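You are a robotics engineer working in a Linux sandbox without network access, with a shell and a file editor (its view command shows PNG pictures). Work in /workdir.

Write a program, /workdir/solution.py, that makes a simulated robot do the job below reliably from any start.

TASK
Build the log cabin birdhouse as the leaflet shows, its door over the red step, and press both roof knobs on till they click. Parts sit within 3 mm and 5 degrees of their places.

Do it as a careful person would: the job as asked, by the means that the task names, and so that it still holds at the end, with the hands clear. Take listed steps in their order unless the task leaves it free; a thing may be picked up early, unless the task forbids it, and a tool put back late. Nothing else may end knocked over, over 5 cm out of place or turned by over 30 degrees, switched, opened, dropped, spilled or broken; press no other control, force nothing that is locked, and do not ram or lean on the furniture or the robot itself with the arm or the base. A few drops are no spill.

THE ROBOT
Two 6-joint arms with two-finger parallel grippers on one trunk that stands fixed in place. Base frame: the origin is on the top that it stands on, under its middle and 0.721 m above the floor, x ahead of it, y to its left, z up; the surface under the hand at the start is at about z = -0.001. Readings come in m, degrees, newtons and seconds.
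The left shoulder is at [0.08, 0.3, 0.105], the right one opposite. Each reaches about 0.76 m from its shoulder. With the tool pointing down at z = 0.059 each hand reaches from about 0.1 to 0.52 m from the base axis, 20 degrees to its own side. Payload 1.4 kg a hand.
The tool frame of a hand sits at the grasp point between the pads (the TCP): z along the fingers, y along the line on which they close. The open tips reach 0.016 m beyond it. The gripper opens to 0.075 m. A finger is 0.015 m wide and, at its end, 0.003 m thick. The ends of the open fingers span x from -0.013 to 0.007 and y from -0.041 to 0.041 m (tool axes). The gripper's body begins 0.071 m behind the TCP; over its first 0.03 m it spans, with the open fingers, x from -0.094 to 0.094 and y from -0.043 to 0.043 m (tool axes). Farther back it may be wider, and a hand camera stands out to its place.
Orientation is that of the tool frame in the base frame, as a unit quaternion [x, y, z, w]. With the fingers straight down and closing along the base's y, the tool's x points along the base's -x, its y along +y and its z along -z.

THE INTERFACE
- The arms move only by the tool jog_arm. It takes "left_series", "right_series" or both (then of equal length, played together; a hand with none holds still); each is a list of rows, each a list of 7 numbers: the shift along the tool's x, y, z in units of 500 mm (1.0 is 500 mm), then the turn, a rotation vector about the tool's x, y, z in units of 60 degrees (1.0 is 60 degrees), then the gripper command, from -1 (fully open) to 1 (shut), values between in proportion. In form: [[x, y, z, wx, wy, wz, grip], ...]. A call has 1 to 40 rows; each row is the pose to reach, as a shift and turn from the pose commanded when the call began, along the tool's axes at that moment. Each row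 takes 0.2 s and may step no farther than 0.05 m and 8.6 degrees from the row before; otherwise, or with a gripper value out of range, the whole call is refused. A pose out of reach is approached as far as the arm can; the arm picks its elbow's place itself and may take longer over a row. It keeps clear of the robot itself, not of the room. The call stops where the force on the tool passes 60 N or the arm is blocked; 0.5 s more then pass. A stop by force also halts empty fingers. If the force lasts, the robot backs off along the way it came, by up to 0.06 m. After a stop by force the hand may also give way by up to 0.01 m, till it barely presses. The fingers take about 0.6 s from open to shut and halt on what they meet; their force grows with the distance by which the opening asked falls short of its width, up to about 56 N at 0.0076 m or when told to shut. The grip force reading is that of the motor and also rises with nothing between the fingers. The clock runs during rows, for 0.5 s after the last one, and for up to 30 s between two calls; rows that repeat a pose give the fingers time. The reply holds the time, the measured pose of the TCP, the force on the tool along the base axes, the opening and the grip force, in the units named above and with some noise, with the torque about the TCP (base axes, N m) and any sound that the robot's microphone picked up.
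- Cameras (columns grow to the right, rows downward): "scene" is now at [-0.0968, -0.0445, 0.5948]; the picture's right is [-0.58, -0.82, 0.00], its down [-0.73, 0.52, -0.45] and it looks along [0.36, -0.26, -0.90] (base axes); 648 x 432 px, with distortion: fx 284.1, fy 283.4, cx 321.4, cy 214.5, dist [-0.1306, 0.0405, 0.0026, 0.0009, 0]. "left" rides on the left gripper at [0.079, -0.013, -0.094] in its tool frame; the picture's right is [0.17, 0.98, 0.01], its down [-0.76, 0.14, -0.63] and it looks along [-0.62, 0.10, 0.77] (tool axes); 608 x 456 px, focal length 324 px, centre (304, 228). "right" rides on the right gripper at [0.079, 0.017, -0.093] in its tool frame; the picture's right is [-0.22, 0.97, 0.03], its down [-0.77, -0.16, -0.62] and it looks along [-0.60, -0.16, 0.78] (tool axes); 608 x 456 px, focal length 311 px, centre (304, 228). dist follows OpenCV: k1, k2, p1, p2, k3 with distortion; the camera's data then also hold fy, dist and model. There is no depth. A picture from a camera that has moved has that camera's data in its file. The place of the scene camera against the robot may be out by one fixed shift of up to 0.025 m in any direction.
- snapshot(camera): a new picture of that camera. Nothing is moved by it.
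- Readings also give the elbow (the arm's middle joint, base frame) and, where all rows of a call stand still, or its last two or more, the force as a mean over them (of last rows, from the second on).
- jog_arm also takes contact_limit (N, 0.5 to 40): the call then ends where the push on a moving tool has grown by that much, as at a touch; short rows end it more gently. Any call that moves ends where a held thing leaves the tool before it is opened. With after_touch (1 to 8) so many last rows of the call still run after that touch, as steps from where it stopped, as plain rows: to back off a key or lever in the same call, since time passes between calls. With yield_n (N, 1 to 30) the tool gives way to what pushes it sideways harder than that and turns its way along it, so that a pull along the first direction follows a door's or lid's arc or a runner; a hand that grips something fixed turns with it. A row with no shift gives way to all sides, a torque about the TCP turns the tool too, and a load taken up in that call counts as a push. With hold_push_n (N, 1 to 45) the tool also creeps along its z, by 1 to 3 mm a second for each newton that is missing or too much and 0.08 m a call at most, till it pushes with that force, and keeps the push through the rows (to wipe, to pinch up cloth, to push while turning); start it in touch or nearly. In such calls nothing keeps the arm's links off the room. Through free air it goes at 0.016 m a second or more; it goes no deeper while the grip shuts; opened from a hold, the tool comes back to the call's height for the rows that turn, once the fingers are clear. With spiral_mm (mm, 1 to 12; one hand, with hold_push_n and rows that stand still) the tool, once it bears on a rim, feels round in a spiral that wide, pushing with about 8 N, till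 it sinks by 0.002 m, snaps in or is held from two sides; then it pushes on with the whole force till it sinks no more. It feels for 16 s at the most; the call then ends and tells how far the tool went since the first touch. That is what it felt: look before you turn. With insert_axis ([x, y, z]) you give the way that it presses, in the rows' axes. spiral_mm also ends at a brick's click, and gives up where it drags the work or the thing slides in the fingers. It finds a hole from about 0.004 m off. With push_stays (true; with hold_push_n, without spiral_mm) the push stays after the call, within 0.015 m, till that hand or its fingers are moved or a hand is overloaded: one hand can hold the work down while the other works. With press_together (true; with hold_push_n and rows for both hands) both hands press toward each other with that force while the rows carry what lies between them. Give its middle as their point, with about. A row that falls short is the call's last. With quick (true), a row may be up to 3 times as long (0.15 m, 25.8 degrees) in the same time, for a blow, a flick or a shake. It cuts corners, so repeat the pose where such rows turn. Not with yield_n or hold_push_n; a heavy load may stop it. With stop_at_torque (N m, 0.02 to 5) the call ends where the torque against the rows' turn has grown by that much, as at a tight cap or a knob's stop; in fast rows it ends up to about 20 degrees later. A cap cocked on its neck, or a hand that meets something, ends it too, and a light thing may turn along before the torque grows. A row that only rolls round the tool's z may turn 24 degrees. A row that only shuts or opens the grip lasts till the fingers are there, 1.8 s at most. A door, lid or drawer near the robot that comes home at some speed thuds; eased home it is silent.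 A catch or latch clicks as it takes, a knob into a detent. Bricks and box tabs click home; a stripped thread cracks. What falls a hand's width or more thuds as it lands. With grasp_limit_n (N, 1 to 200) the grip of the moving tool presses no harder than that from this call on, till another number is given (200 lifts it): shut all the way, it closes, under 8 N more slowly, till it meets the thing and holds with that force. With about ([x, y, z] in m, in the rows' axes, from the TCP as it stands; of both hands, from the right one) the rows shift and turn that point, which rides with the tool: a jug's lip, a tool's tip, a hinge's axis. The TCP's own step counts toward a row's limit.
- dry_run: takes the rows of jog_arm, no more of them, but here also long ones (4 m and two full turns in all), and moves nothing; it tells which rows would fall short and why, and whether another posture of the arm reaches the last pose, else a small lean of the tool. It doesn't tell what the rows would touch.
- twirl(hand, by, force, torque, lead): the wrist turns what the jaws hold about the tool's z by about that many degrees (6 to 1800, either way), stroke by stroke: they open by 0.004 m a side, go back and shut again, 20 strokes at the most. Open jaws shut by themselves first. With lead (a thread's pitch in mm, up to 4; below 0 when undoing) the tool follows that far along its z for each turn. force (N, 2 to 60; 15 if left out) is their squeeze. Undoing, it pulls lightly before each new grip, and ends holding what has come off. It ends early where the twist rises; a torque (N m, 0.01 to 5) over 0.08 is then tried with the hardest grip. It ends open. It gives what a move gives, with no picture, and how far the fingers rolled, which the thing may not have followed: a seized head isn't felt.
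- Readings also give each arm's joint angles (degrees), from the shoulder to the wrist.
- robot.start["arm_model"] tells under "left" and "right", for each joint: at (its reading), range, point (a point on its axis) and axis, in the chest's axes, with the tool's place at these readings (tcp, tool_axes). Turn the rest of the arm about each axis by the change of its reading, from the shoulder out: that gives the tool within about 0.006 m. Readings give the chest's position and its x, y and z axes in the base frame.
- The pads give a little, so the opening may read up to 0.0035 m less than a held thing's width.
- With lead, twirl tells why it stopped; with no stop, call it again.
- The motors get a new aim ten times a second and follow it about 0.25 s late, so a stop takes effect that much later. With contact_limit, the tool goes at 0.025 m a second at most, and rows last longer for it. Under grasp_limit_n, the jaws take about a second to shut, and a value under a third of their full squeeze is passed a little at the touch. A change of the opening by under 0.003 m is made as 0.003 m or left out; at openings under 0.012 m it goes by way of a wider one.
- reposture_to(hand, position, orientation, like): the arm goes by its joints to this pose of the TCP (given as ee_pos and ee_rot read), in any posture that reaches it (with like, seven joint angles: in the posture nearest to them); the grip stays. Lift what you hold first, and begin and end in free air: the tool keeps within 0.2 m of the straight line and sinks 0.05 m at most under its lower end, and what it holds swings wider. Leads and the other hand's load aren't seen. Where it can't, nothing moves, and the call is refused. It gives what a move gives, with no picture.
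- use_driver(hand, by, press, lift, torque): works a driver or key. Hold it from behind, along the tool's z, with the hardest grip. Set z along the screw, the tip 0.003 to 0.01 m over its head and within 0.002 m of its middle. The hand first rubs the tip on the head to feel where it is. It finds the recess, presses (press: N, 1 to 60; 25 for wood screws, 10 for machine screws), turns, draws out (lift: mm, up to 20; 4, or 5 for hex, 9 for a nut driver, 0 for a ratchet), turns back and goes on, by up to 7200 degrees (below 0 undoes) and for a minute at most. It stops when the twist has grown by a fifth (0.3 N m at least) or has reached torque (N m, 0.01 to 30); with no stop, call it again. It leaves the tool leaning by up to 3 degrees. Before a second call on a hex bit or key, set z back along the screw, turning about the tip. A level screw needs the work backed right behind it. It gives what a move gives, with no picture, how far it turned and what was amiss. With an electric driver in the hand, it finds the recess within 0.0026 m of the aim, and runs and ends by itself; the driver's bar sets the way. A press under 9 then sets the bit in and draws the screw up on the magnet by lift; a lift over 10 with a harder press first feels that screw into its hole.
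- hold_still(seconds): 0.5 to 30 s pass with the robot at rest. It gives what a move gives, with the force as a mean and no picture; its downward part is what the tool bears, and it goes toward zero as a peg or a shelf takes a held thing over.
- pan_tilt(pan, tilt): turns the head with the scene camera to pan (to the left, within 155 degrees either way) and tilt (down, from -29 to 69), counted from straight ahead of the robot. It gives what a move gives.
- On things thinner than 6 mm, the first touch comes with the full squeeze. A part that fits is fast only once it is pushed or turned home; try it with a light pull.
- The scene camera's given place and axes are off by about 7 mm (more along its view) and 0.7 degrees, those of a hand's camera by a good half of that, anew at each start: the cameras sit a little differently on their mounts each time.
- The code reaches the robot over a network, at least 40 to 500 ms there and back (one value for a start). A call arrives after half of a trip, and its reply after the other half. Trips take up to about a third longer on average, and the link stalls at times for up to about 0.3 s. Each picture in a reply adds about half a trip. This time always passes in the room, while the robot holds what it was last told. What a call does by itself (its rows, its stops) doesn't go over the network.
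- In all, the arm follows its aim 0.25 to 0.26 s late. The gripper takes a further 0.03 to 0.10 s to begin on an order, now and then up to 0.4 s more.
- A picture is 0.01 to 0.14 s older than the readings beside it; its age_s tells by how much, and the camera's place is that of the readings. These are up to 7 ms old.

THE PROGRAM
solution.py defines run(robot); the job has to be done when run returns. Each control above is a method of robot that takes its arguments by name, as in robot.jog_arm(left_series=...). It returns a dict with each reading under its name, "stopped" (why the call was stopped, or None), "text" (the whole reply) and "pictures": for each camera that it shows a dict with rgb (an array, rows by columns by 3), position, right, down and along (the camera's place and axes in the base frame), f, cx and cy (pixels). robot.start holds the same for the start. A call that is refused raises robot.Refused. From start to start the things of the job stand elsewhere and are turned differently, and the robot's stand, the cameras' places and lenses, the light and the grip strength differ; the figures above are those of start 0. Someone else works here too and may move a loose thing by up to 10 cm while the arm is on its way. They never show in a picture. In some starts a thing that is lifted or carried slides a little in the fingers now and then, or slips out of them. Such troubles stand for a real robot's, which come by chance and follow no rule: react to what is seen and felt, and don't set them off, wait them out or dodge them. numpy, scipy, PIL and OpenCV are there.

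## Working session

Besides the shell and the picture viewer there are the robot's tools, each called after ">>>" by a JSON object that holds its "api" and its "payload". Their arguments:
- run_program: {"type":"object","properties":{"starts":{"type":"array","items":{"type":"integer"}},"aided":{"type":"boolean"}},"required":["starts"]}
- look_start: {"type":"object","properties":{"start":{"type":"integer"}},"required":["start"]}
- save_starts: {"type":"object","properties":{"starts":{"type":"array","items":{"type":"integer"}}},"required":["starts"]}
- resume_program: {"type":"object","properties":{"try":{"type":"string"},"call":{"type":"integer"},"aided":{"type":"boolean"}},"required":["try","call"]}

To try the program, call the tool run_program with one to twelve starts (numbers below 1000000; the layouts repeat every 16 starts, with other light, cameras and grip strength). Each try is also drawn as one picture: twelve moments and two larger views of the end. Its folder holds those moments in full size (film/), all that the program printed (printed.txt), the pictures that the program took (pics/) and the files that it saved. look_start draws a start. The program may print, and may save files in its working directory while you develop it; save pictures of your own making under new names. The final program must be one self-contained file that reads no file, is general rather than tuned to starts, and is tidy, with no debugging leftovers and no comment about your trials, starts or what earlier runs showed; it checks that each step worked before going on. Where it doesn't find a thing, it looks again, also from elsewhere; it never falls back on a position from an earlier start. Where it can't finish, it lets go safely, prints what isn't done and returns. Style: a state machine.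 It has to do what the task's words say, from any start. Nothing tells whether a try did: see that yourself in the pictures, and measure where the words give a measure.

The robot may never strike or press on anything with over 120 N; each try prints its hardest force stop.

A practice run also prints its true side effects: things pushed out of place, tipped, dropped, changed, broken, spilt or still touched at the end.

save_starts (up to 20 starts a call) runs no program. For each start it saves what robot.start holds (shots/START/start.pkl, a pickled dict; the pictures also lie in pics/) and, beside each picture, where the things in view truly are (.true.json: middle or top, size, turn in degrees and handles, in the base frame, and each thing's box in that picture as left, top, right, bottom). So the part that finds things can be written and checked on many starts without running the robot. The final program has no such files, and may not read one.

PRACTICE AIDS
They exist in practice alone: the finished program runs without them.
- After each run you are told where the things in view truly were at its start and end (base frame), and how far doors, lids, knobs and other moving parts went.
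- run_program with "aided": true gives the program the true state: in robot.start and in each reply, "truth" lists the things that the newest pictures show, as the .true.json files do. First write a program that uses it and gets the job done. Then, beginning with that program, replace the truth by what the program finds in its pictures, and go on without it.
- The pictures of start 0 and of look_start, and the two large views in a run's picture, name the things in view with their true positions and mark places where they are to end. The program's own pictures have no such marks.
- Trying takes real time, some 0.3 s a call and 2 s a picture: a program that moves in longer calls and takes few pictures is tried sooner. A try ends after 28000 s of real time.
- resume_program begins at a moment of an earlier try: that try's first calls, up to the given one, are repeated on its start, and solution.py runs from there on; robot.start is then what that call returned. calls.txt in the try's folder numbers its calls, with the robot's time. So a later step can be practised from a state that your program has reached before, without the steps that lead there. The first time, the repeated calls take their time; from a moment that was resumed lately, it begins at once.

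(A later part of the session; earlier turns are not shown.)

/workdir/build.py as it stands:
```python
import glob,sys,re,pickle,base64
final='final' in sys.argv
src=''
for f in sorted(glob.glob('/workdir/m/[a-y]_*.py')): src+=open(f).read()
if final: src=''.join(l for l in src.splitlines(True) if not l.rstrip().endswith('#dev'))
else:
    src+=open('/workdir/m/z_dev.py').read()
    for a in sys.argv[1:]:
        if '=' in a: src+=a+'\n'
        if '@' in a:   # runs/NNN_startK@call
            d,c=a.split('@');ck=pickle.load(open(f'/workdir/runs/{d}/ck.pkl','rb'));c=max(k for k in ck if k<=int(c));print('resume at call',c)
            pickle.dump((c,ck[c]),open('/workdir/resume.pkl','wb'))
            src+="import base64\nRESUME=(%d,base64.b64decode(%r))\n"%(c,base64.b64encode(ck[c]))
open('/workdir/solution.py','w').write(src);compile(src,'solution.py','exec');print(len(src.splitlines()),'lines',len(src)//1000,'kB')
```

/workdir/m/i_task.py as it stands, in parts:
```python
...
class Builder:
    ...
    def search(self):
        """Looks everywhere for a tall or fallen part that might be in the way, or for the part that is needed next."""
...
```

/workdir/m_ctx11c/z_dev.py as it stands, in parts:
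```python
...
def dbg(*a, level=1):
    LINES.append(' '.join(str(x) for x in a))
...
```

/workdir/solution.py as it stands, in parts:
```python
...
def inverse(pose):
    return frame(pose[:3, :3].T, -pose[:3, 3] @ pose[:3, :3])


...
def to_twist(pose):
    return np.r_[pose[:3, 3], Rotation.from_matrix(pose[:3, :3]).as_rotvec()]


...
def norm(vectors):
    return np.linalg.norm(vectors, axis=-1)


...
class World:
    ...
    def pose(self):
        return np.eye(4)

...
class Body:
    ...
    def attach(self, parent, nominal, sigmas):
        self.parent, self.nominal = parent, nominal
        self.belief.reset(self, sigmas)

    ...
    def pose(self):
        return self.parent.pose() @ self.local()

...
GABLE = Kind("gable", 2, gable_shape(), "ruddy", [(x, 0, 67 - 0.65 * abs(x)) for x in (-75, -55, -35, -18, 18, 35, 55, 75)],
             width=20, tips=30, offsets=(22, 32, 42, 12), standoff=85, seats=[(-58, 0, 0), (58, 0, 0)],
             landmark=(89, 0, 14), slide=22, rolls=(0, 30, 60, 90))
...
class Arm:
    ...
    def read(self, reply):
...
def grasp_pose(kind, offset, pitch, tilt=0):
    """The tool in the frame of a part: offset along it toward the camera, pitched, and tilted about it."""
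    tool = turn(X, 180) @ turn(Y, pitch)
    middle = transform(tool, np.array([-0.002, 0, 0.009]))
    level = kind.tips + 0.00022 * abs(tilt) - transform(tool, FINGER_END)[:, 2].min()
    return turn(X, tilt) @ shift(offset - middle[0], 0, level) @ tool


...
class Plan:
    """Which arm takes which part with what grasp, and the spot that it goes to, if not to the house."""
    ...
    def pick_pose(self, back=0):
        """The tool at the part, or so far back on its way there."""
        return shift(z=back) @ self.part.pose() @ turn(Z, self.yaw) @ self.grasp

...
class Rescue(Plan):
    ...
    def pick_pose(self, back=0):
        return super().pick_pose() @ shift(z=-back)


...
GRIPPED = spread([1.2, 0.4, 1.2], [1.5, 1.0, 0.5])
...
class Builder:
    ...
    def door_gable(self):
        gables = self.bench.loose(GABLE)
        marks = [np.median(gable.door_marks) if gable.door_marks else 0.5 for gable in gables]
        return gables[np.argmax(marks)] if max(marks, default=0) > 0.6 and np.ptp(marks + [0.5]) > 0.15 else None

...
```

>>> {"api": "run_program", "payload": {"starts": [163,92,159,161,76,173,174,169,166], "aided": true}}

```text
start 163: the program ran to its end; ended at 1002 s after 742 calls; force stops 0; side effects: none; picture: runs/043_start163/film.png
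truly, at the start (base frame, m): birdhouse floor middle [0.334, -0.283, 0.012], turned 83.0 degrees; long log middle [0.355, -0.756, 0.015], turned -8.0 degrees; long log middle [0.359, -0.704, 0.015], turned -3.0 degrees; short log middle [0.433, -0.134, 0.015], turned -7.0 degrees; short log middle [0.437, -0.072, 0.015], turned -3.0 degrees; long log middle [0.373, -0.638, 0.015], turned -13.0 degrees; long log middle [0.373, -0.602, 0.015], turned 168.0 degrees; short log middle [0.448, -0.021, 0.015], turned 3.0 degrees; short log middle [0.444, 0.021, 0.015], turned -1.0 degrees; long log middle [0.386, -0.551, 0.015], turned -13.0 degrees; long log middle [0.375, -0.511, 0.015], turned -11.0 degrees; short log middle [0.428, 0.07, 0.015], turned 8.0 degrees; short log middle [0.426, 0.133, 0.015], turned -1.0 degrees; door gable middle [0.322, -0.062, 0.053], turned -107.0 degrees; plain gable middle [0.242, -0.059, 0.053], turned -89.0 degrees; birdhouse roof middle [0.173, -0.68, 0.042], turned 81.0 degrees
truly, at the end (base frame, m): birdhouse floor middle [0.334, -0.283, 0.012], turned 83.0 degrees; long log middle [0.275, -0.275, 0.065], turned 83.0 degrees; short log middle [0.312, -0.338, 0.035], turned -7.0 degrees; short log middle [0.312, -0.339, 0.055], turned -7.0 degrees; long log middle [0.275, -0.276, 0.045], turned 83.0 degrees; short log middle [0.327, -0.223, 0.035], turned -7.0 degrees; short log middle [0.327, -0.223, 0.055], turned -7.0 degrees; long log middle [0.274, -0.275, 0.025], turned 83.0 degrees; short log middle [0.311, -0.339, 0.075], turned -7.0 degrees; short log middle [0.326, -0.224, 0.075], turned -8.0 degrees; plain gable middle [0.274, -0.276, 0.122], turned -97.0 degrees; birdhouse roof middle [0.318, -0.281, 0.12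], turned 82.0 degrees; roof knob middle [0.274, -0.276, 0.17], turned -59.0 degrees; roof knob middle [0.363, -0.287, 0.17], turned 160.0 degrees; roof tray middle [0.287, -0.609, 0.006], turned 79.0 degrees; birdhouse leaflet middle [-0.14, -0.302, 0.132], turned 85.0 degrees
The birdhouse is built and both knobs have clicked.
final 17 worst long log 3 [-0.2, -2.3, 0.5] 
placed 17 pictures 144 real 1382 cpu 141 sim 999.6

start 92: the program ran to its end; ended at 1365 s after 764 calls; force stops 0; side effects: none; picture: runs/043_start92/film.png
truly, at the start (base frame, m): birdhouse floor middle [0.322, -0.202, 0.01], turned 171.0 degrees; long log middle [0.393, -0.623, 0.013], turned -4.0 degrees; long log middle [0.398, -0.583, 0.013], turned -7.0 degrees; short log middle [0.417, -0.058, 0.013], turned -13.0 degrees; short log middle [0.413, -0.004, 0.013], turned 5.0 degrees; long log middle [0.384, -0.531, 0.013], turned -15.0 degrees; long log middle [0.397, -0.491, 0.013], turned -19.0 degrees; short log middle [0.418, 0.045, 0.013], turned -1.0 degrees; short log middle [0.423, 0.103, 0.013], turned -7.0 degrees; long log middle [0.404, -0.434, 0.013], turned 179.0 degrees; long log middle [0.406, -0.379, 0.013], turned -2.0 degrees; short log middle [0.427, 0.142, 0.013], turned -6.0 degrees; short log middle [0.427, 0.18, 0.013], turned -2.0 degrees; door gable middle [0.289, 0.032, 0.051], turned -96.0 degrees; plain gable middle [0.219, 0.051, 0.051], turned -102.0 degrees; birdhouse roof middle [0.12, -0.498, 0.04], turned -150.0 degrees
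truly, at the end (base frame, m): birdhouse floor middle [0.322, -0.202, 0.01], turned 171.0 degrees; short log middle [0.262, -0.209, 0.033], turned 81.0 degrees; long log middle [0.313, -0.262, 0.043], turned -9.0 degrees; long log middle [0.326, -0.173, 0.023], turned -9.0 degrees; long log middle [0.326, -0.173, 0.043], turned 171.0 degrees; long log middle [0.312, -0.262, 0.023], turned -9.0 degrees; short log middle [0.262, -0.208, 0.073], turned -98.0 degrees; short log middle [0.377, -0.225, 0.073], turned 82.0 degrees; birdhouse roof middle [0.32, -0.216, 0.118], turned 171.0 degrees; roof knob middle [0.313, -0.261, 0.168], turned -154.0 degrees; roof knob middle [0.327, -0.172, 0.168], turned -179.0 degrees; roof tray middle [0.308, -0.496, 0.004], turned 87.0 degrees
check_hold: the long log has slid down in the fingers
grasp: stopped in row 6 (right hand): the held thing left the tool; the commanded pose is now the measured one
The birdhouse is built and both knobs have clicked.
final 17 worst short log 5 [0.1, -1.9, 0.5] 
placed 17 pictures 143 real 1832 cpu 185 sim 1362.3

start 159: the program ran to its end; ended at 792 s after 643 calls; force stops 0; side effects: none; picture: runs/043_start159/film.png
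truly, at the start (base frame, m): birdhouse floor middle [0.272, -0.334, 0.004], turned 74.0 degrees; long log middle [0.214, -0.766, 0.007], turned -14.0 degrees; long log middle [0.229, -0.723, 0.007], turned 163.0 degrees; short log middle [0.361, -0.154, 0.007], turned -11.0 degrees; short log middle [0.363, -0.116, 0.007], turned -14.0 degrees; long log middle [0.233, -0.665, 0.007], turned -6.0 degrees; long log middle [0.257, -0.616, 0.007], turned 178.0 degrees; short log middle [0.368, -0.077, 0.007], turned -11.0 degrees; short log middle [0.391, -0.017, 0.007], turned -13.0 degrees; long log middle [0.254, -0.573, 0.007], turned -2.0 degrees; long log middle [0.263, -0.511, 0.007], turned -13.0 degrees; short log middle [0.397, 0.026, 0.007], turned -14.0 degrees; short log middle [0.409, 0.074, 0.007], turned 169.0 degrees; door gable middle [0.254, -0.05, 0.045], turned -99.0 degrees; plain gable middle [0.178, -0.048, 0.045], turned -101.0 degrees; birdhouse roof middle [0.001, -0.536, 0.034], turned 150.0 degrees
truly, at the end (base frame, m): birdhouse floor middle [0.271, -0.334, 0.004], turned 74.0 degrees; long log middle [0.213, -0.318, 0.057], turned -107.0 degrees; long log middle [0.213, -0.317, 0.017], turned -106.0 degrees; short log middle [0.24, -0.386, 0.027], turned -16.0 degrees; short log middle [0.24, -0.387, 0.047], turned -16.0 degrees; long log middle [0.213, -0.317, 0.037], turned -106.0 degrees; short log middle [0.24, -0.386, 0.067], turned -16.0 degrees; short log middle [0.273, -0.274, 0.027], turned -16.0 degrees; short log middle [0.273, -0.275, 0.047], turned -16.0 degrees; short log middle [0.272, -0.274, 0.067], turned -16.0 degrees; plain gable middle [0.212, -0.317, 0.115], turned -106.0 degrees; birdhouse roof middle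 [0.254, -0.33, 0.112], turned -106.0 degrees; roof knob middle [0.299, -0.342, 0.162], turned 96.0 degrees; roof knob middle [0.212, -0.317, 0.162], turned -75.0 degrees; roof tray middle [0.162, -0.62, -0.002], turned 77.0 degrees
The birdhouse is built and both knobs have clicked.
final 17 worst short log 4 [-0.7, -1.7, 0.5] 
placed 17 pictures 129 real 1170 cpu 133 sim 790.6

start 161: the program ran to its end; ended at 794 s after 654 calls; force stops 0; side effects: none; picture: runs/043_start161/film.png
truly, at the start (base frame, m): birdhouse floor middle [0.19, -0.484, 0.004], turned 130.0 degrees; long log middle [-0.084, -0.809, 0.006], turned -44.0 degrees; long log middle [-0.061, -0.776, 0.006], turned -46.0 degrees; short log middle [0.327, -0.346, 0.006], turned -35.0 degrees; short log middle [0.361, -0.309, 0.006], turned -47.0 degrees; long log middle [-0.037, -0.736, 0.006], turned -39.0 degrees; long log middle [-0.014, -0.678, 0.006], turned -32.0 degrees; short log middle [0.385, -0.244, 0.006], turned -48.0 degrees; short log middle [0.425, -0.225, 0.006], turned -43.0 degrees; long log middle [0.027, -0.659, 0.006], turned 146.0 degrees; long log middle [0.054, -0.613, 0.006], turned -32.0 degrees; short log middle [0.448, -0.19, 0.006], turned -48.0 degrees; short log middle [0.484, -0.141, 0.006], turned -38.0 degrees; door gable middle [0.262, -0.192, 0.045], turned -148.0 degrees; plain gable middle [0.215, -0.157, 0.045], turned -134.0 degrees; birdhouse roof middle [-0.2, -0.599, 0.035], turned 157.0 degrees
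truly, at the end (base frame, m): birdhouse floor middle [0.19, -0.484, 0.004], turned 130.0 degrees; short log middle [0.139, -0.45, 0.026], turned -140.0 degrees; long log middle [0.143, -0.523, 0.036], turned -50.0 degrees; long log middle [0.142, -0.523, 0.017], turned 130.0 degrees; birdhouse roof middle [0.179, -0.494, 0.112], turned 130.0 degrees; roof knob middle [0.212, -0.465, 0.161], turned 15.0 degrees; roof knob middle [0.143, -0.523, 0.161], turned -165.0 degrees; roof tray middle [-0.091, -0.662, -0.003], turned 53.0 degrees; gable tray middle [0.347, -0.187, -0.003], turned 49.0 degrees
The birdhouse is built and both knobs have clicked.
final 16 worst short log 2 [0.8, 1.2, -0.5] 
placed 17 pictures 131 real 1161 cpu 135 sim 792.5

start 76: the program ran to its end; ended at 869 s after 695 calls; force stops 0; side effects: none; picture: runs/043_start76/film.png
truly, at the start (base frame, m): birdhouse floor middle [0.322, -0.202, 0.01], turned 171.0 degrees; long log middle [0.393, -0.623, 0.013], turned -4.0 degrees; long log middle [0.398, -0.583, 0.013], turned -7.0 degrees; short log middle [0.417, -0.058, 0.013], turned -13.0 degrees; short log middle [0.413, -0.004, 0.013], turned 5.0 degrees; long log middle [0.384, -0.531, 0.013], turned -15.0 degrees; long log middle [0.397, -0.491, 0.013], turned -19.0 degrees; short log middle [0.418, 0.045, 0.013], turned -1.0 degrees; short log middle [0.423, 0.103, 0.013], turned -7.0 degrees; long log middle [0.404, -0.434, 0.013], turned 179.0 degrees; long log middle [0.406, -0.379, 0.013], turned -2.0 degrees; short log middle [0.427, 0.142, 0.013], turned -6.0 degrees; short log middle [0.427, 0.18, 0.013], turned -2.0 degrees; door gable middle [0.289, 0.032, 0.051], turned -96.0 degrees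; plain gable middle [0.219, 0.051, 0.051], turned -102.0 degrees; birdhouse roof middle [0.119, -0.521, 0.04], turned 34.0 degrees
truly, at the end (base frame, m): birdhouse floor middle [0.322, -0.202, 0.01], turned 171.0 degrees; short log middle [0.263, -0.21, 0.033], turned 81.0 degrees; long log middle [0.314, -0.263, 0.043], turned -9.0 degrees; long log middle [0.313, -0.263, 0.023], turned -9.0 degrees; long log middle [0.327, -0.174, 0.043], turned 171.0 degrees; long log middle [0.327, -0.174, 0.023], turned -9.0 degrees; short log middle [0.263, -0.209, 0.073], turned -99.0 degrees; short log middle [0.378, -0.228, 0.073], turned 81.0 degrees; birdhouse roof middle [0.321, -0.218, 0.118], turned -9.0 degrees; roof knob middle [0.313, -0.263, 0.168], turned -160.0 degrees; roof knob middle [0.327, -0.174, 0.168], turned -180.0 degrees; roof tray middle [0.308, -0.496, 0.004], turned 87.0 degrees
The birdhouse is built and both knobs have clicked.
final 17 worst long log 4 [-1.6, 0.5, 0.5] 
placed 17 pictures 134 real 1189 cpu 117 sim 867.0

start 173: the program ran to its end; ended at 1141 s after 746 calls; force stops 0; side effects: none; picture: runs/043_start173/film.png
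truly, at the start (base frame, m): birdhouse floor middle [0.398, -0.323, 0.009], turned -12.0 degrees; long log middle [0.271, -0.775, 0.012], turned -13.0 degrees; long log middle [0.275, -0.738, 0.012], turned -13.0 degrees; short log middle [0.483, -0.179, 0.012], turned -2.0 degrees; short log middle [0.482, -0.125, 0.012], turned -8.0 degrees; long log middle [0.303, -0.689, 0.012], turned 158.0 degrees; long log middle [0.314, -0.643, 0.012], turned 160.0 degrees; short log middle [0.47, -0.083, 0.012], turned -9.0 degrees; short log middle [0.5, -0.036, 0.012], turned -4.0 degrees; long log middle [0.324, -0.602, 0.012], turned -25.0 degrees; long log middle [0.332, -0.551, 0.012], turned -33.0 degrees; short log middle [0.502, 0.028, 0.012], turned 159.0 degrees; short log middle [0.522, 0.075, 0.012], turned -11.0 degrees; door gable middle [0.361, -0.069, 0.05], turned -105.0 degrees; plain gable middle [0.286, -0.072, 0.05], turned -98.0 degrees; birdhouse roof middle [0.054, -0.628, 0.039], turned -25.0 degrees
truly, at the end (base frame, m): birdhouse floor middle [0.398, -0.323, 0.009], turned -12.0 degrees; long log middle [0.411, -0.264, 0.062], turned 168.0 degrees; long log middle [0.393, -0.352, 0.062], turned -12.0 degrees; short log middle [0.345, -0.296, 0.032], turned 78.0 degrees; short log middle [0.458, -0.319, 0.032], turned 78.0 degrees; long log middle [0.411, -0.263, 0.042], turned 168.0 degrees; long log middle [0.392, -0.352, 0.042], turned 168.0 degrees; short log middle [0.345, -0.296, 0.052], turned 78.0 degrees; short log middle [0.459, -0.32, 0.052], turned 78.0 degrees; long log middle [0.41, -0.263, 0.022], turned -12.0 degrees; long log middle [0.392, -0.351, 0.022], turned -12.0 degrees; short log middle [0.345, -0.297, 0.072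], turned 79.0 degrees; short log middle [0.459, -0.32, 0.072], turned 79.0 degrees; birdhouse roof middle [0.402, -0.308, 0.117], turned -12.0 degrees; roof knob middle [0.411, -0.264, 0.167], turned -161.0 degrees; roof knob middle [0.393, -0.353, 0.167], turned 46.0 degrees
The birdhouse is built and both knobs have clicked.
final 17 worst door gable [1.3, -1.4, 0.5] 
placed 17 pictures 142 real 1563 cpu 151 sim 1138.8

start 174: the program ran to its end; ended at 876 s after 744 calls; force stops 0; side effects: none; picture: runs/043_start174/film.png
truly, at the start (base frame, m): birdhouse floor middle [0.329, -0.191, 0.004], turned 115.0 degrees; long log middle [0.542, -0.583, 0.007], turned 19.0 degrees; long log middle [0.521, -0.537, 0.007], turned 18.0 degrees; short log middle [0.407, 0.005, 0.007], turned 18.0 degrees; short log middle [0.391, 0.036, 0.007], turned 18.0 degrees; long log middle [0.506, -0.491, 0.007], turned -153.0 degrees; long log middle [0.49, -0.444, 0.007], turned 17.0 degrees; short log middle [0.37, 0.094, 0.007], turned 19.0 degrees; short log middle [0.363, 0.131, 0.007], turned 14.0 degrees; long log middle [0.479, -0.407, 0.007], turned 15.0 degrees; long log middle [0.449, -0.359, 0.007], turned 23.0 degrees; short log middle [0.322, 0.175, 0.007], turned 19.0 degrees; short log middle [0.337, 0.216, 0.007], turned 16.0 degrees; door gable middle [0.194, 0.013, 0.045], turned 102.0 degrees; plain gable middle [0.261, 0.038, 0.045], turned -75.0 degrees; birdhouse roof middle [0.324, -0.51, 0.036], turned -67.0 degrees
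truly, at the end (base frame, m): birdhouse floor middle [0.329, -0.191, 0.004], turned 115.0 degrees; long log middle [0.274, -0.217, 0.056], turned -64.0 degrees; short log middle [0.34, -0.25, 0.027], turned 25.0 degrees; short log middle [0.29, -0.145, 0.027], turned 25.0 degrees; long log middle [0.274, -0.217, 0.037], turned 115.0 degrees; long log middle [0.355, -0.178, 0.037], turned -65.0 degrees; short log middle [0.29, -0.145, 0.046], turned 26.0 degrees; short log middle [0.34, -0.25, 0.046], turned 26.0 degrees; long log middle [0.355, -0.178, 0.017], turned -64.0 degrees; long log middle [0.274, -0.217, 0.017], turned -64.0 degrees; short log middle [0.339, -0.25, 0.066], turned 25.0 degrees; short log middle [0.29, -0.145, 0.066], turned 25.0 degrees; plain gable middle [0.274, -0.217, 0.114], turned 115.0 degrees; birdhouse roof middle [0.315, -0.197, 0.112], turned -65.0 degrees; roof knob middle [0.356, -0.179, 0.161], turned 144.0 degrees; roof knob middle [0.274, -0.217, 0.161], turned 5.0 degrees
The birdhouse is built and both knobs have clicked.
final 17 worst short log 1 [-0.1, -1.0, 0.5] 
placed 17 pictures 144 real 1272 cpu 148 sim 874.3

start 169: the program ran to its end; ended at 855 s after 681 calls; force stops 0; side effects: none; picture: runs/043_start169/film.png
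truly, at the start (base frame, m): birdhouse floor middle [0.282, -0.273, 0.011], turned -91.0 degrees; long log middle [0.278, -0.715, 0.014], turned 2.0 degrees; long log middle [0.288, -0.653, 0.014], turned -14.0 degrees; short log middle [0.378, -0.117, 0.014], turned -3.0 degrees; short log middle [0.37, -0.074, 0.014], turned 3.0 degrees; long log middle [0.295, -0.614, 0.014], turned -10.0 degrees; long log middle [0.301, -0.575, 0.014], turned -5.0 degrees; short log middle [0.39, -0.028, 0.014], turned -3.0 degrees; short log middle [0.367, 0.03, 0.014], turned -14.0 degrees; long log middle [0.304, -0.526, 0.014], turned -4.0 degrees; long log middle [0.286, -0.466, 0.014], turned -6.0 degrees; short log middle [0.377, 0.073, 0.014], turned -11.0 degrees; short log middle [0.379, 0.132, 0.014], turned -10.0 degrees; door gable middle [0.181, -0.028, 0.052], turned -87.0 degrees; plain gable middle [0.259, -0.048, 0.052], turned 99.0 degrees; birdhouse roof middle [0.073, -0.59, 0.04], turned -19.0 degrees
truly, at the end (base frame, m): birdhouse floor middle [0.282, -0.273, 0.011], turned -91.0 degrees; long log middle [0.253, -0.271, 0.063], turned 89.0 degrees; short log middle [0.298, -0.215, 0.034], turned -1.0 degrees; short log middle [0.299, -0.214, 0.073], turned -1.0 degrees; long log middle [0.252, -0.272, 0.044], turned 89.0 degrees; short log middle [0.296, -0.331, 0.034], turned -1.0 degrees; short log middle [0.299, -0.214, 0.053], turned -1.0 degrees; long log middle [0.253, -0.272, 0.024], turned 89.0 degrees; short log middle [0.297, -0.331, 0.053], turned 179.0 degrees; short log middle [0.297, -0.33, 0.073], turned 179.0 degrees; door gable middle [0.253, -0.271, 0.121], turned -91.0 degrees; birdhouse roof middle [0.297, -0.272, 0.119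], turned 89.0 degrees; roof knob middle [0.253, -0.271, 0.168], turned -83.0 degrees; roof knob middle [0.343, -0.273, 0.168], turned 65.0 degrees; roof tray middle [0.206, -0.593, 0.004], turned 86.0 degrees; birdhouse leaflet middle [-0.194, -0.331, 0.13], turned 81.0 degrees
The birdhouse is built and both knobs have clicked.
final 17 worst roof [-1.3, -1.0, 0.0] 
placed 17 pictures 132 real 1269 cpu 141 sim 853.0

start 166: the program ran to its end; ended at 1018 s after 774 calls; force stops 0; side effects: none; picture: runs/043_start166/film.png
truly, at the start (base frame, m): birdhouse floor middle [0.272, -0.216, 0.011], turned 105.0 degrees; long log middle [0.384, -0.647, 0.014], turned -8.0 degrees; long log middle [0.395, -0.595, 0.014], turned -2.0 degrees; short log middle [0.358, -0.046, 0.014], turned 6.0 degrees; short log middle [0.355, 0.006, 0.014], turned 179.0 degrees; long log middle [0.384, -0.555, 0.014], turned -3.0 degrees; long log middle [0.396, -0.519, 0.014], turned -5.0 degrees; short log middle [0.372, 0.062, 0.014], turned 12.0 degrees; short log middle [0.355, 0.12, 0.014], turned 2.0 degrees; long log middle [0.405, -0.471, 0.014], turned 1.0 degrees; long log middle [0.378, -0.427, 0.014], turned 3.0 degrees; short log middle [0.354, 0.158, 0.014], turned 5.0 degrees; short log middle [0.334, 0.196, 0.014], turned 0.0 degrees; door gable middle [0.176, 0.009, 0.052], turned -92.0 degrees; plain gable middle [0.25, 0.026, 0.052], turned -86.0 degrees; birdhouse roof middle [0.15, -0.547, 0.04], turned 12.0 degrees
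truly, at the end (base frame, m): birdhouse floor middle [0.272, -0.216, 0.011], turned 105.0 degrees; long log middle [0.214, -0.233, 0.063], turned 105.0 degrees; short log middle [0.272, -0.278, 0.034], turned 15.0 degrees; short log middle [0.242, -0.165, 0.034], turned -165.0 degrees; long log middle [0.214, -0.233, 0.044], turned 104.0 degrees; short log middle [0.272, -0.278, 0.054], turned 15.0 degrees; short log middle [0.243, -0.165, 0.073], turned 15.0 degrees; long log middle [0.213, -0.232, 0.024], turned 105.0 degrees; long log middle [0.3, -0.21, 0.024], turned 105.0 degrees; short log middle [0.272, -0.277, 0.073], turned 15.0 degrees; short log middle [0.243, -0.166, 0.054], turned 15.0 degrees; plain gable middle [0.214, -0.233, 0.121], turned -76.0 degrees; birdhouse roof middle [0.257, -0.222, 0.119], turned 105.0 degrees; roof knob middle [0.214, -0.233, 0.168], turned 1.0 degrees; roof knob middle [0.301, -0.209, 0.168], turned -72.0 degrees; roof tray middle [0.305, -0.531, 0.004], turned 88.0 degrees
The birdhouse is built and both knobs have clicked.
final 17 worst short log 4 [-2.2, -0.9, 0.5] 
placed 17 pictures 151 real 1446 cpu 174 sim 1016.3
```

```bash
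cd /workdir && grep -h "   route" runs/043_*/dbg.txt | awk '{$NF="";print}' | sort | uniq -c | tr '\n' ';'; echo; python - <<'E'
import glob,re,numpy as np,collections
np.set_printoptions(precision=1,suppress=True,linewidth=200)
N=collections.defaultdict(list)
for f in sorted(glob.glob('runs/043*/dbg.txt')):
    for l in open(f):
        if l.startswith('   plan'): kind=re.search(r'(?:left|right) (.*?)@',l).group(1)
        if l.startswith('   HOLD'):
            v=np.array(re.search(r'\[(.*)\]',l).group(1).split(),float);N[kind].append(v)
            if np.abs(v).max()>3.5: print(f[9:-8],kind,v)
for k,v in N.items(): v=np.array(v);print(k,len(v),np.median(v,0),v.std(0))
E
grep -n -B12 -A40 "has slid down" runs/043_start92/dbg.txt | cut -c1-170 | grep -v "settle\| fit " ; grep "^== choose" runs/043_start163/dbg.txt | grep gable
```

```text
     13 route gable 0.19 False ;      5 route gable 0.25 False ;     13 route knob 0 False ;      3 route knob 0.1 False ;      1 route knob 0.13 False ;      1 route knob 0.19 False ;     47 route long log 0 False ;      7 route long log 0.1 False ;      2 route long log 0.13 False ;      1 route roof 0.22 False ;      3 route roof 0.25 False ;      4 route roof 0.28 False ;      1 route roof 0.32 False ;     37 route short log 0 False ;     20 route short log 0.1 False ;      3 route short log 0.13 False ;      1 route short log 0.16 False ;
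start159 short log [-1.2 -0.1 -3.6 -0.7  0.  -0.2]
start159 short log [-4.7 -0.   0.6 -0.4 -0.5  0.2]
start161 short log [-0.2  0.   3.6  0.3  0.4  0.7]
start163 short log [-1.8 -0.1  1.3 -0.5  4.3  0. ]
start163 long log [-1.9  0.5  3.6  0.9 -0.4 -0.5]
start163 short log [ 1.6  0.3  4.4  1.2  0.5 -0.3]
start166 short log [-0.7  0.1  4.   0.3  0.7  0.2]
start169 knob [ 2.8 -0.1  3.8  0.2  0.2 -0.1]
start173 short log [-3.4 -0.2 -3.6 -0.9 -0.4  0.1]
start173 short log [-4.3 -0.3 -2.4 -0.9 -0.3  0.5]
start174 short log [-0.9 -0.1 -4.8 -0.8 -0.6  0.4]
start92 long log [ 0.9  0.1  8.8 -0.1  0.7  0.2]
long log 56 [-0.7 -0.1 -0.6 -0.2  0.  -0.1] [0.7 0.1 2.  0.5 0.3 0.1]
short log 61 [-1.1 -0.1 -0.8 -0.5 -0.1  0.1] [1.2 0.2 2.  0.6 0.7 0.3]
gable 18 [-0.1  0.  -0.4  0.  -0.3  0.1] [0.9 0.1 1.2 0.2 0.4 0.1]
roof 9 [-0.2 -0.2 -0.4  0.   0.  -0.2] [0.7 0.1 0.6 0.2 0.2 0.2]
knob 18 [-0.8 -0.1 -0.2 -0.1 -0.2  0. ] [1.  0.1 1.3 0.2 0.2 0.1]
364-   moved [-0.1 -0.1 -0. ]
365-== grasp long log 3 t=369 call 196
368-   at pick [-1.  -0.5 -0.5  0.  -0.4  0. ]
369-   width 0.0189
370-== check_hold long log 3 t=382 call 203
372-   HOLD [ 0.9  0.1  8.8 -0.1  0.7  0.2]
373:!! SETBACK the long log has slid down in the fingers
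374-== recover long log 3 t=382 call 204
375-== put_back long log 3 t=385 call 205
376-== carry long log 3 t=385 call 205
377-   route long log 0 False 6
382-== set_down long log 3 t=387 call 208
385-== find_fallen long log 3 t=399 call 213
386-   forget long log@409,-430
390-     rivals [('long log', 82, 74), ('short log', 76, 34), ('long log', 78, 66), ('long log', 71, 57), ('long log', 73, 62)]
391-     rivals [('long log', 79, 65), ('short log', 73, 37), ('long log', 71, 53), ('long log', 73, 61), ('long log', 82, 71)]
392-     rivals [('long log', 76, 51), ('short log', 75, 39), ('long log', 72, 47), ('long log', 73, 42), ('long log', 75, 54)]
393-     rivals [('long log', 73, 61), ('short log', 72, 43), ('long log', 78, 61), ('long log', 81, 75), ('long log', 74, 61)]
394-     rivals [('long log', 71, 44), ('short log', 69, 37), ('long log', 78, 57), ('long log', 79, 61), ('long log', 77, 58)]
395-     rivals [('long log', 68, 37), ('short log', 67, 32), ('long log', 62, 35), ('long log', 67, 40), ('long log', 64, 28)]
396-     rivals [('long log', 82, 73), ('short log', 76, 36), ('long log', 73, 59), ('long log', 72, 54), ('long log', 79, 66)]
397-     rivals [('long log', 73, 44), ('short log', 74, 36), ('long log', 67, 39), ('long log', 65, 37), ('long log', 68, 42)]
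398-     rivals [('long log', 71, 37), ('short log', 74, 47), ('long log', 70, 39), ('long log', 73, 35), ('long log', 76, 41)]
399-     rivals [('long log', 64, 34), ('short log', 63, 37), ('long log', 63, 27), ('long log', 61, 21), ('long log', 60, 30)]
400-     fallen long log [(82, 74, 71, 408, -430, 15, 2), (82, 73, 69, 407, -430, 16, 4), (82, 71, 69, 408, -430, 14, 2), (81, 75, 73, 408, -430, 15, 2)]
401-   FOUND long log@408,-430 0.73 z 5.7 lean 0
402-== choose long log 3 t=404 call 217
403-   plan right long log@408,-430 0.24 180 [2.  0.  9.3] 0 Plan tool 0 att 0 False
404-== approach long log 3 t=404 call 217
406-     rivals [('long log', 82, 73), ('short log', 77, 39), ('long log', 75, 51), ('long log', 71, 56), ('long log', 76, 52)]
410-   moved [ 0.1 -0.3 -0.2]
411-== grasp long log 3 t=422 call 221
== choose door gable t=747 call 548
== choose plain gable t=785 call 576
```

```bash
cd /workdir && grep -n "SETBACK" -B5 runs/043_start92/dbg.txt | cut -c1-150 | grep -v "settle"; python - <<'E'
import glob,re,numpy as np,collections
np.set_printoptions(precision=2,suppress=True,linewidth=200)
N=collections.defaultdict(list)
vec=lambda s:np.array(re.search(r'\[(.*?)\]',s).group(1).split(),float)
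for f in sorted(glob.glob('runs/043*/dbg.txt')):
    r={}
    for l in open(f):
        if l.startswith('=='): st=l.split()[1];first=True
        elif l.startswith('   plan'): kind=re.search(r'(left|right) (.*?)@',l).group(0);r={}
        elif l.startswith('   at pick'): r['pick']=vec(l)
        elif l.startswith('     fit') and first and st in('check_hold','carry','seat') and st not in r:
            first=False;r[st]=vec(l);r[st+'m']=sum(map(float,re.search(r'sc=(\S+) m=(\S+)',l).groups()))
            if st=='carry' and 'check_hold' in r: N[kind].append(r)
for k,v in N.items():
    print(k,len(v))
    for s in ('pick','check_hold','carry'):
        a=np.array([r[s] for r in v]);print('  ',s,a.mean(0),a.std(0),np.percentile([r[s+'m'] for r in v],[0,10,50]) if s!='pick' else '')
E
```

```text
368-   at pick [-1.  -0.5 -0.5  0.  -0.4  0. ]
369-   width 0.0189
370-== check_hold long log 3 t=382 call 203
371-     fit 44 long log@410,-430 n=141 sc=0.81 m=0.68 [-0.5 -0.1 -9.5 -0.  -0.3 -0.2] sd [1.4 0.4 2.  1.5 1.8 0.5]
372-   HOLD [ 0.9  0.1  8.8 -0.1  0.7  0.2]
373:!! SETBACK the long log has slid down in the fingers
--
471-   at pick [-0.6 -0.1 -1.3  0.1 -0.5  0.3]
472-   width 0.0189
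473-   SAID stopped in row 6 (right hand): the held thing left the tool; the commanded pose is now the measured one []
474:!! SETBACK stopped in row 6 (right hand): the held thing left the tool; the commanded pose is now the measured one
right long log@ 56
   pick [ 0.08 -0.04 -0.1  -0.08  0.04 -0.03] [0.61 0.62 1.27 0.16 0.18 0.17] 
   check_hold [-0.68 -0.01  0.53 -0.1  -0.04  0.13] [0.73 0.13 1.64 0.65 0.23 0.2 ] [1.44 1.46 1.56]
   carry [-0.06  0.01 -0.1  -0.13  0.06 -0.03] [0.13 0.07 0.22 0.42 0.12 0.09] [1.38 1.49 1.57]
right short log@ 55
   pick [ 0.12 -0.11  0.25  0.07  0.05  0.03] [0.65 0.65 1.64 0.18 0.19 0.19] 
   check_hold [-1.12  0.05  0.5  -0.45 -0.12 -0.14] [1.08 0.09 1.2  0.78 0.63 0.27] [1.22 1.38 1.49]
   carry [-0.03 -0.01 -0.05 -0.33  0.03  0.04] [0.1  0.05 0.18 0.49 0.16 0.09] [1.24 1.41 1.55]
right gable@ 18
   pick [ 0.04  0.2  -0.08  0.01 -0.04 -0.  ] [0.65 0.46 1.02 0.14 0.19 0.16] 
   check_hold [-0.11  0.13  0.83  0.08  0.28 -0.12] [0.72 0.27 0.65 0.26 0.4  0.19] [1.44 1.45 1.54]
   carry [ 0.32  0.07 -0.25  0.07 -0.4  -0.01] [0.58 0.29 0.64 0.22 0.8  0.22] [1.37 1.4  1.53]
right roof@ 9
   pick [ 0.02 -0.27 -0.28  0.04  0.03  0.11] [0.5  0.46 0.81 0.05 0.19 0.19] 
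   check_hold [-0.07  0.04  0.94  0.1   0.03  0.23] [0.44 0.16 0.44 0.17 0.14 0.24] [1.35 1.36 1.49]
   carry [-0.01  0.01  0.1   0.   -0.03 -0.01] [0.06 0.06 0.08 0.07 0.08 0.03] [1.28 1.34 1.49]
right knob@ 18
   pick [ 0.14  0.12  0.18  0.03  0.03 -0.04] [0.68 0.52 1.06 0.12 0.13 0.21] 
   check_hold [-0.92  0.09 -0.29 -0.12  0.11  0.  ] [0.78 0.09 0.56 0.24 0.35 0.  ] [1.43 1.46 1.52]
   carry [0.18 0.07 0.19 0.17 0.02 0.  ] [0.33 0.08 0.31 0.11 0.28 0.  ] [1.39 1.44 1.55]
left short log@ 6
   pick [ 0.    0.   -0.18  0.03 -0.05 -0.08] [0.81 0.89 1.9  0.24 0.32 0.13] 
   check_hold [-0.07 -0.08  0.13  0.08 -0.05  0.17] [0.65 0.13 0.44 1.11 0.49 0.21] [1.36 1.37 1.56]
   carry [ 0.1   0.02  0.13 -0.1  -0.02 -0.07] [0.15 0.04 0.23 0.37 0.12 0.07] [1.29 1.29 1.46]
```

```bash
cd /workdir && python build.py LIMIT=14 043_start163@548 && cat >> solution.py <<'E'
_dr = dev_resume
def dev_resume(b, state):
    _dr(b, state)
    for a in b.bench.arms: a.read(b.robot.start); a.command = None
    b.working = {b.bench.right}
    arm, part = b.bench.right, b.door_gable()
    arm.grip = 1.0
    g = grasp_pose(GABLE, 0.022, 0)
    b.plan = min((Plan(0, arm, part, yaw, g) for yaw in (0, 180)), key=lambda p: norm(to_twist(inverse(p.pick_pose()) @ arm.pose())[3:]))
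    print(to_twist(inverse(b.plan.pick_pose()) @ arm.pose()) * U)
    b.spots.append(part.pose())
    part.attach(arm, inverse(g), GRIPPED)
    arm.held, arm.held_width = part, b.plan.width
    b.setbacks_in_hand, b.nudge = 0, np.zeros(3)
    return b.check_hold
E
```

```text
resume at call 548
2699 lines 509 kB
```

>>> {"api": "resume_program", "payload": {"try": "038_start163", "call": 564, "aided": true}}

```text
start 163: the program ran to its end; ended at 980 s after 85 calls; force stops 0; side effects: none; picture: runs/044_start163/film.png
truly, at the start (base frame, m): birdhouse floor middle [0.334, -0.283, 0.012], turned 83.0 degrees; long log middle [0.355, -0.756, 0.015], turned -8.0 degrees; long log middle [0.359, -0.704, 0.015], turned -3.0 degrees; short log middle [0.433, -0.134, 0.015], turned -7.0 degrees; short log middle [0.437, -0.072, 0.015], turned -3.0 degrees; long log middle [0.373, -0.638, 0.015], turned -13.0 degrees; long log middle [0.373, -0.602, 0.015], turned 168.0 degrees; short log middle [0.448, -0.021, 0.015], turned 3.0 degrees; short log middle [0.444, 0.021, 0.015], turned -1.0 degrees; long log middle [0.386, -0.551, 0.015], turned -13.0 degrees; long log middle [0.375, -0.511, 0.015], turned -11.0 degrees; short log middle [0.428, 0.07, 0.015], turned 8.0 degrees; short log middle [0.426, 0.133, 0.015], turned -1.0 degrees; door gable middle [0.322, -0.062, 0.053], turned -107.0 degrees; plain gable middle [0.242, -0.059, 0.053], turned -89.0 degrees; birdhouse roof middle [0.173, -0.68, 0.042], turned 81.0 degrees
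truly, at the end (base frame, m): birdhouse floor middle [0.334, -0.283, 0.012], turned 83.0 degrees; long log middle [0.363, -0.287, 0.065], turned 82.0 degrees; long log middle [0.274, -0.275, 0.045], turned 82.0 degrees; short log middle [0.311, -0.339, 0.035], turned -8.0 degrees; short log middle [0.311, -0.339, 0.075], turned -7.0 degrees; long log middle [0.273, -0.275, 0.065], turned 82.0 degrees; long log middle [0.363, -0.287, 0.045], turned -98.0 degrees; short log middle [0.327, -0.223, 0.035], turned -8.0 degrees; short log middle [0.31, -0.339, 0.055], turned -8.0 degrees; long log middle [0.274, -0.275, 0.025], turned 82.0 degrees; long log middle [0.363, -0.287, 0.025], turned 82.0 degrees; short log middle [0.326, -0.224, 0.055], turned -8.0 degrees; short log middle [0.326, -0.223, 0.075], turned -7.0 degrees; door gable middle [0.363, -0.287, 0.123], turned -98.0 degrees; plain gable middle [0.274, -0.276, 0.123], turned -98.0 degrees; birdhouse roof middle [0.173, -0.68, 0.042], turned 81.0 degrees
[  0.6  -0.7 -23.9  -0.4   0.6   0.2]
check_hold: the gable has slid down in the fingers
final 13 worst short log 2 [0.7, -1.7, 0.5] 
placed 13 pictures 17 real 174 cpu 41 sim 978.3
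```

```bash
cd /workdir && grep "^==\|slid\|HOLD\|route\|PLACED" runs/044_start163/dbg.txt | cut -c1-110 | head -48; python build.py final && cp solution.py final_c.py && mkdir -p m_ctx12 && cp m/*.py m_ctx12/ && awk 'length>130' solution.py | wc -l; grep -c "dbg\|#dev\|trace_fit\|dev_" solution.py; python -m pyflakes solution.py 2>&1 | head -3; diff final_b.py final_c.py | grep -c '^[<>]'; sed -n 1,30p solution.py
```

```text
== check_hold door gable t=843 call 548
     slid 0 0.68 0.29 [ 0.2 -0.3 13.9  0.9 -4.8  1. ]
     slid 7 0.72 0.41 [  8.8   0.3  19.5   0.2 -10.2  -0.8]
     slid 14 0.8 0.52 [ 3.  -0.4 22.2  0.8  0.3  0.9]
     slid 21 0.82 0.72 [ 3.7 -0.3 21.7  0.9 -1.   0.8]
     slid 28 0.82 0.71 [ 3.7 -0.3 21.8  0.9 -1.   0.8]
   HOLD [ 3.7 -0.3 21.7  0.9 -1.   0.8]
!! SETBACK the gable has slid down in the fingers
== recover door gable t=843 call 549
== put_back door gable t=848 call 551
== carry door gable t=848 call 551
   route gable 0 False 3
== set_down door gable t=849 call 554
== find_fallen door gable t=858 call 558
== choose door gable t=862 call 562
== find_door door gable t=862 call 562
== choose door gable t=898 call 568
== approach door gable t=898 call 568
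== grasp door gable t=904 call 572
== check_hold door gable t=914 call 579
   HOLD [-0.4 -0.1  0.2 -0.2  0.6 -0. ]
== carry door gable t=914 call 580
   route gable 0.19 False 28
== seat door gable t=919 call 583
== release door gable t=929 call 591
== check door gable t=936 call 595
   PLACED [-0.1  0.5  0.2 -0.1  0.1 -0.1] vs nominal [-0.4  0.1  0.   0.1  0.2 -0.3]
== choose plain gable t=937 call 598
== approach plain gable t=937 call 598
== grasp plain gable t=943 call 603
== check_hold plain gable t=952 call 610
   HOLD [ 0.3 -0.2 -0.1 -0.3  0.2  0.1]
== carry plain gable t=952 call 611
   route gable 0.19 False 34
== seat plain gable t=957 call 614
== release plain gable t=972 call 628
2515 lines 122 kB
0
0
python3.13: No module named pyflakes
64
"""Builds the log cabin birdhouse.

The parts are found by fitting their edges to the pictures.  One Kalman filter holds the poses
of all parts together with the errors of the arms and cameras, so every look also calibrates
the robot.  A state machine (class Builder) fetches, seats and checks one part after another.

Poses are 4 x 4 matrices in metres; the world frame is the base frame with z = 0 on the table.
Angles are in degrees, except in twists (x, y, z and a rotation vector in radians).
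"""
import itertools

import cv2
import numpy as np
from scipy.spatial import ConvexHull
from scipy.spatial.transform import Rotation

MM = 0.001
X, Y, Z = 0, 1, 2


# ------------------------------------------------------------------------------------ poses

def frame(rotation=np.eye(3), position=(0, 0, 0)):
    pose = np.eye(4)
    pose[:3, :3], pose[:3, 3] = rotation, position
    return pose


def shift(x=0.0, y=0.0, z=0.0):
    return frame(position=(x, y, z))
```

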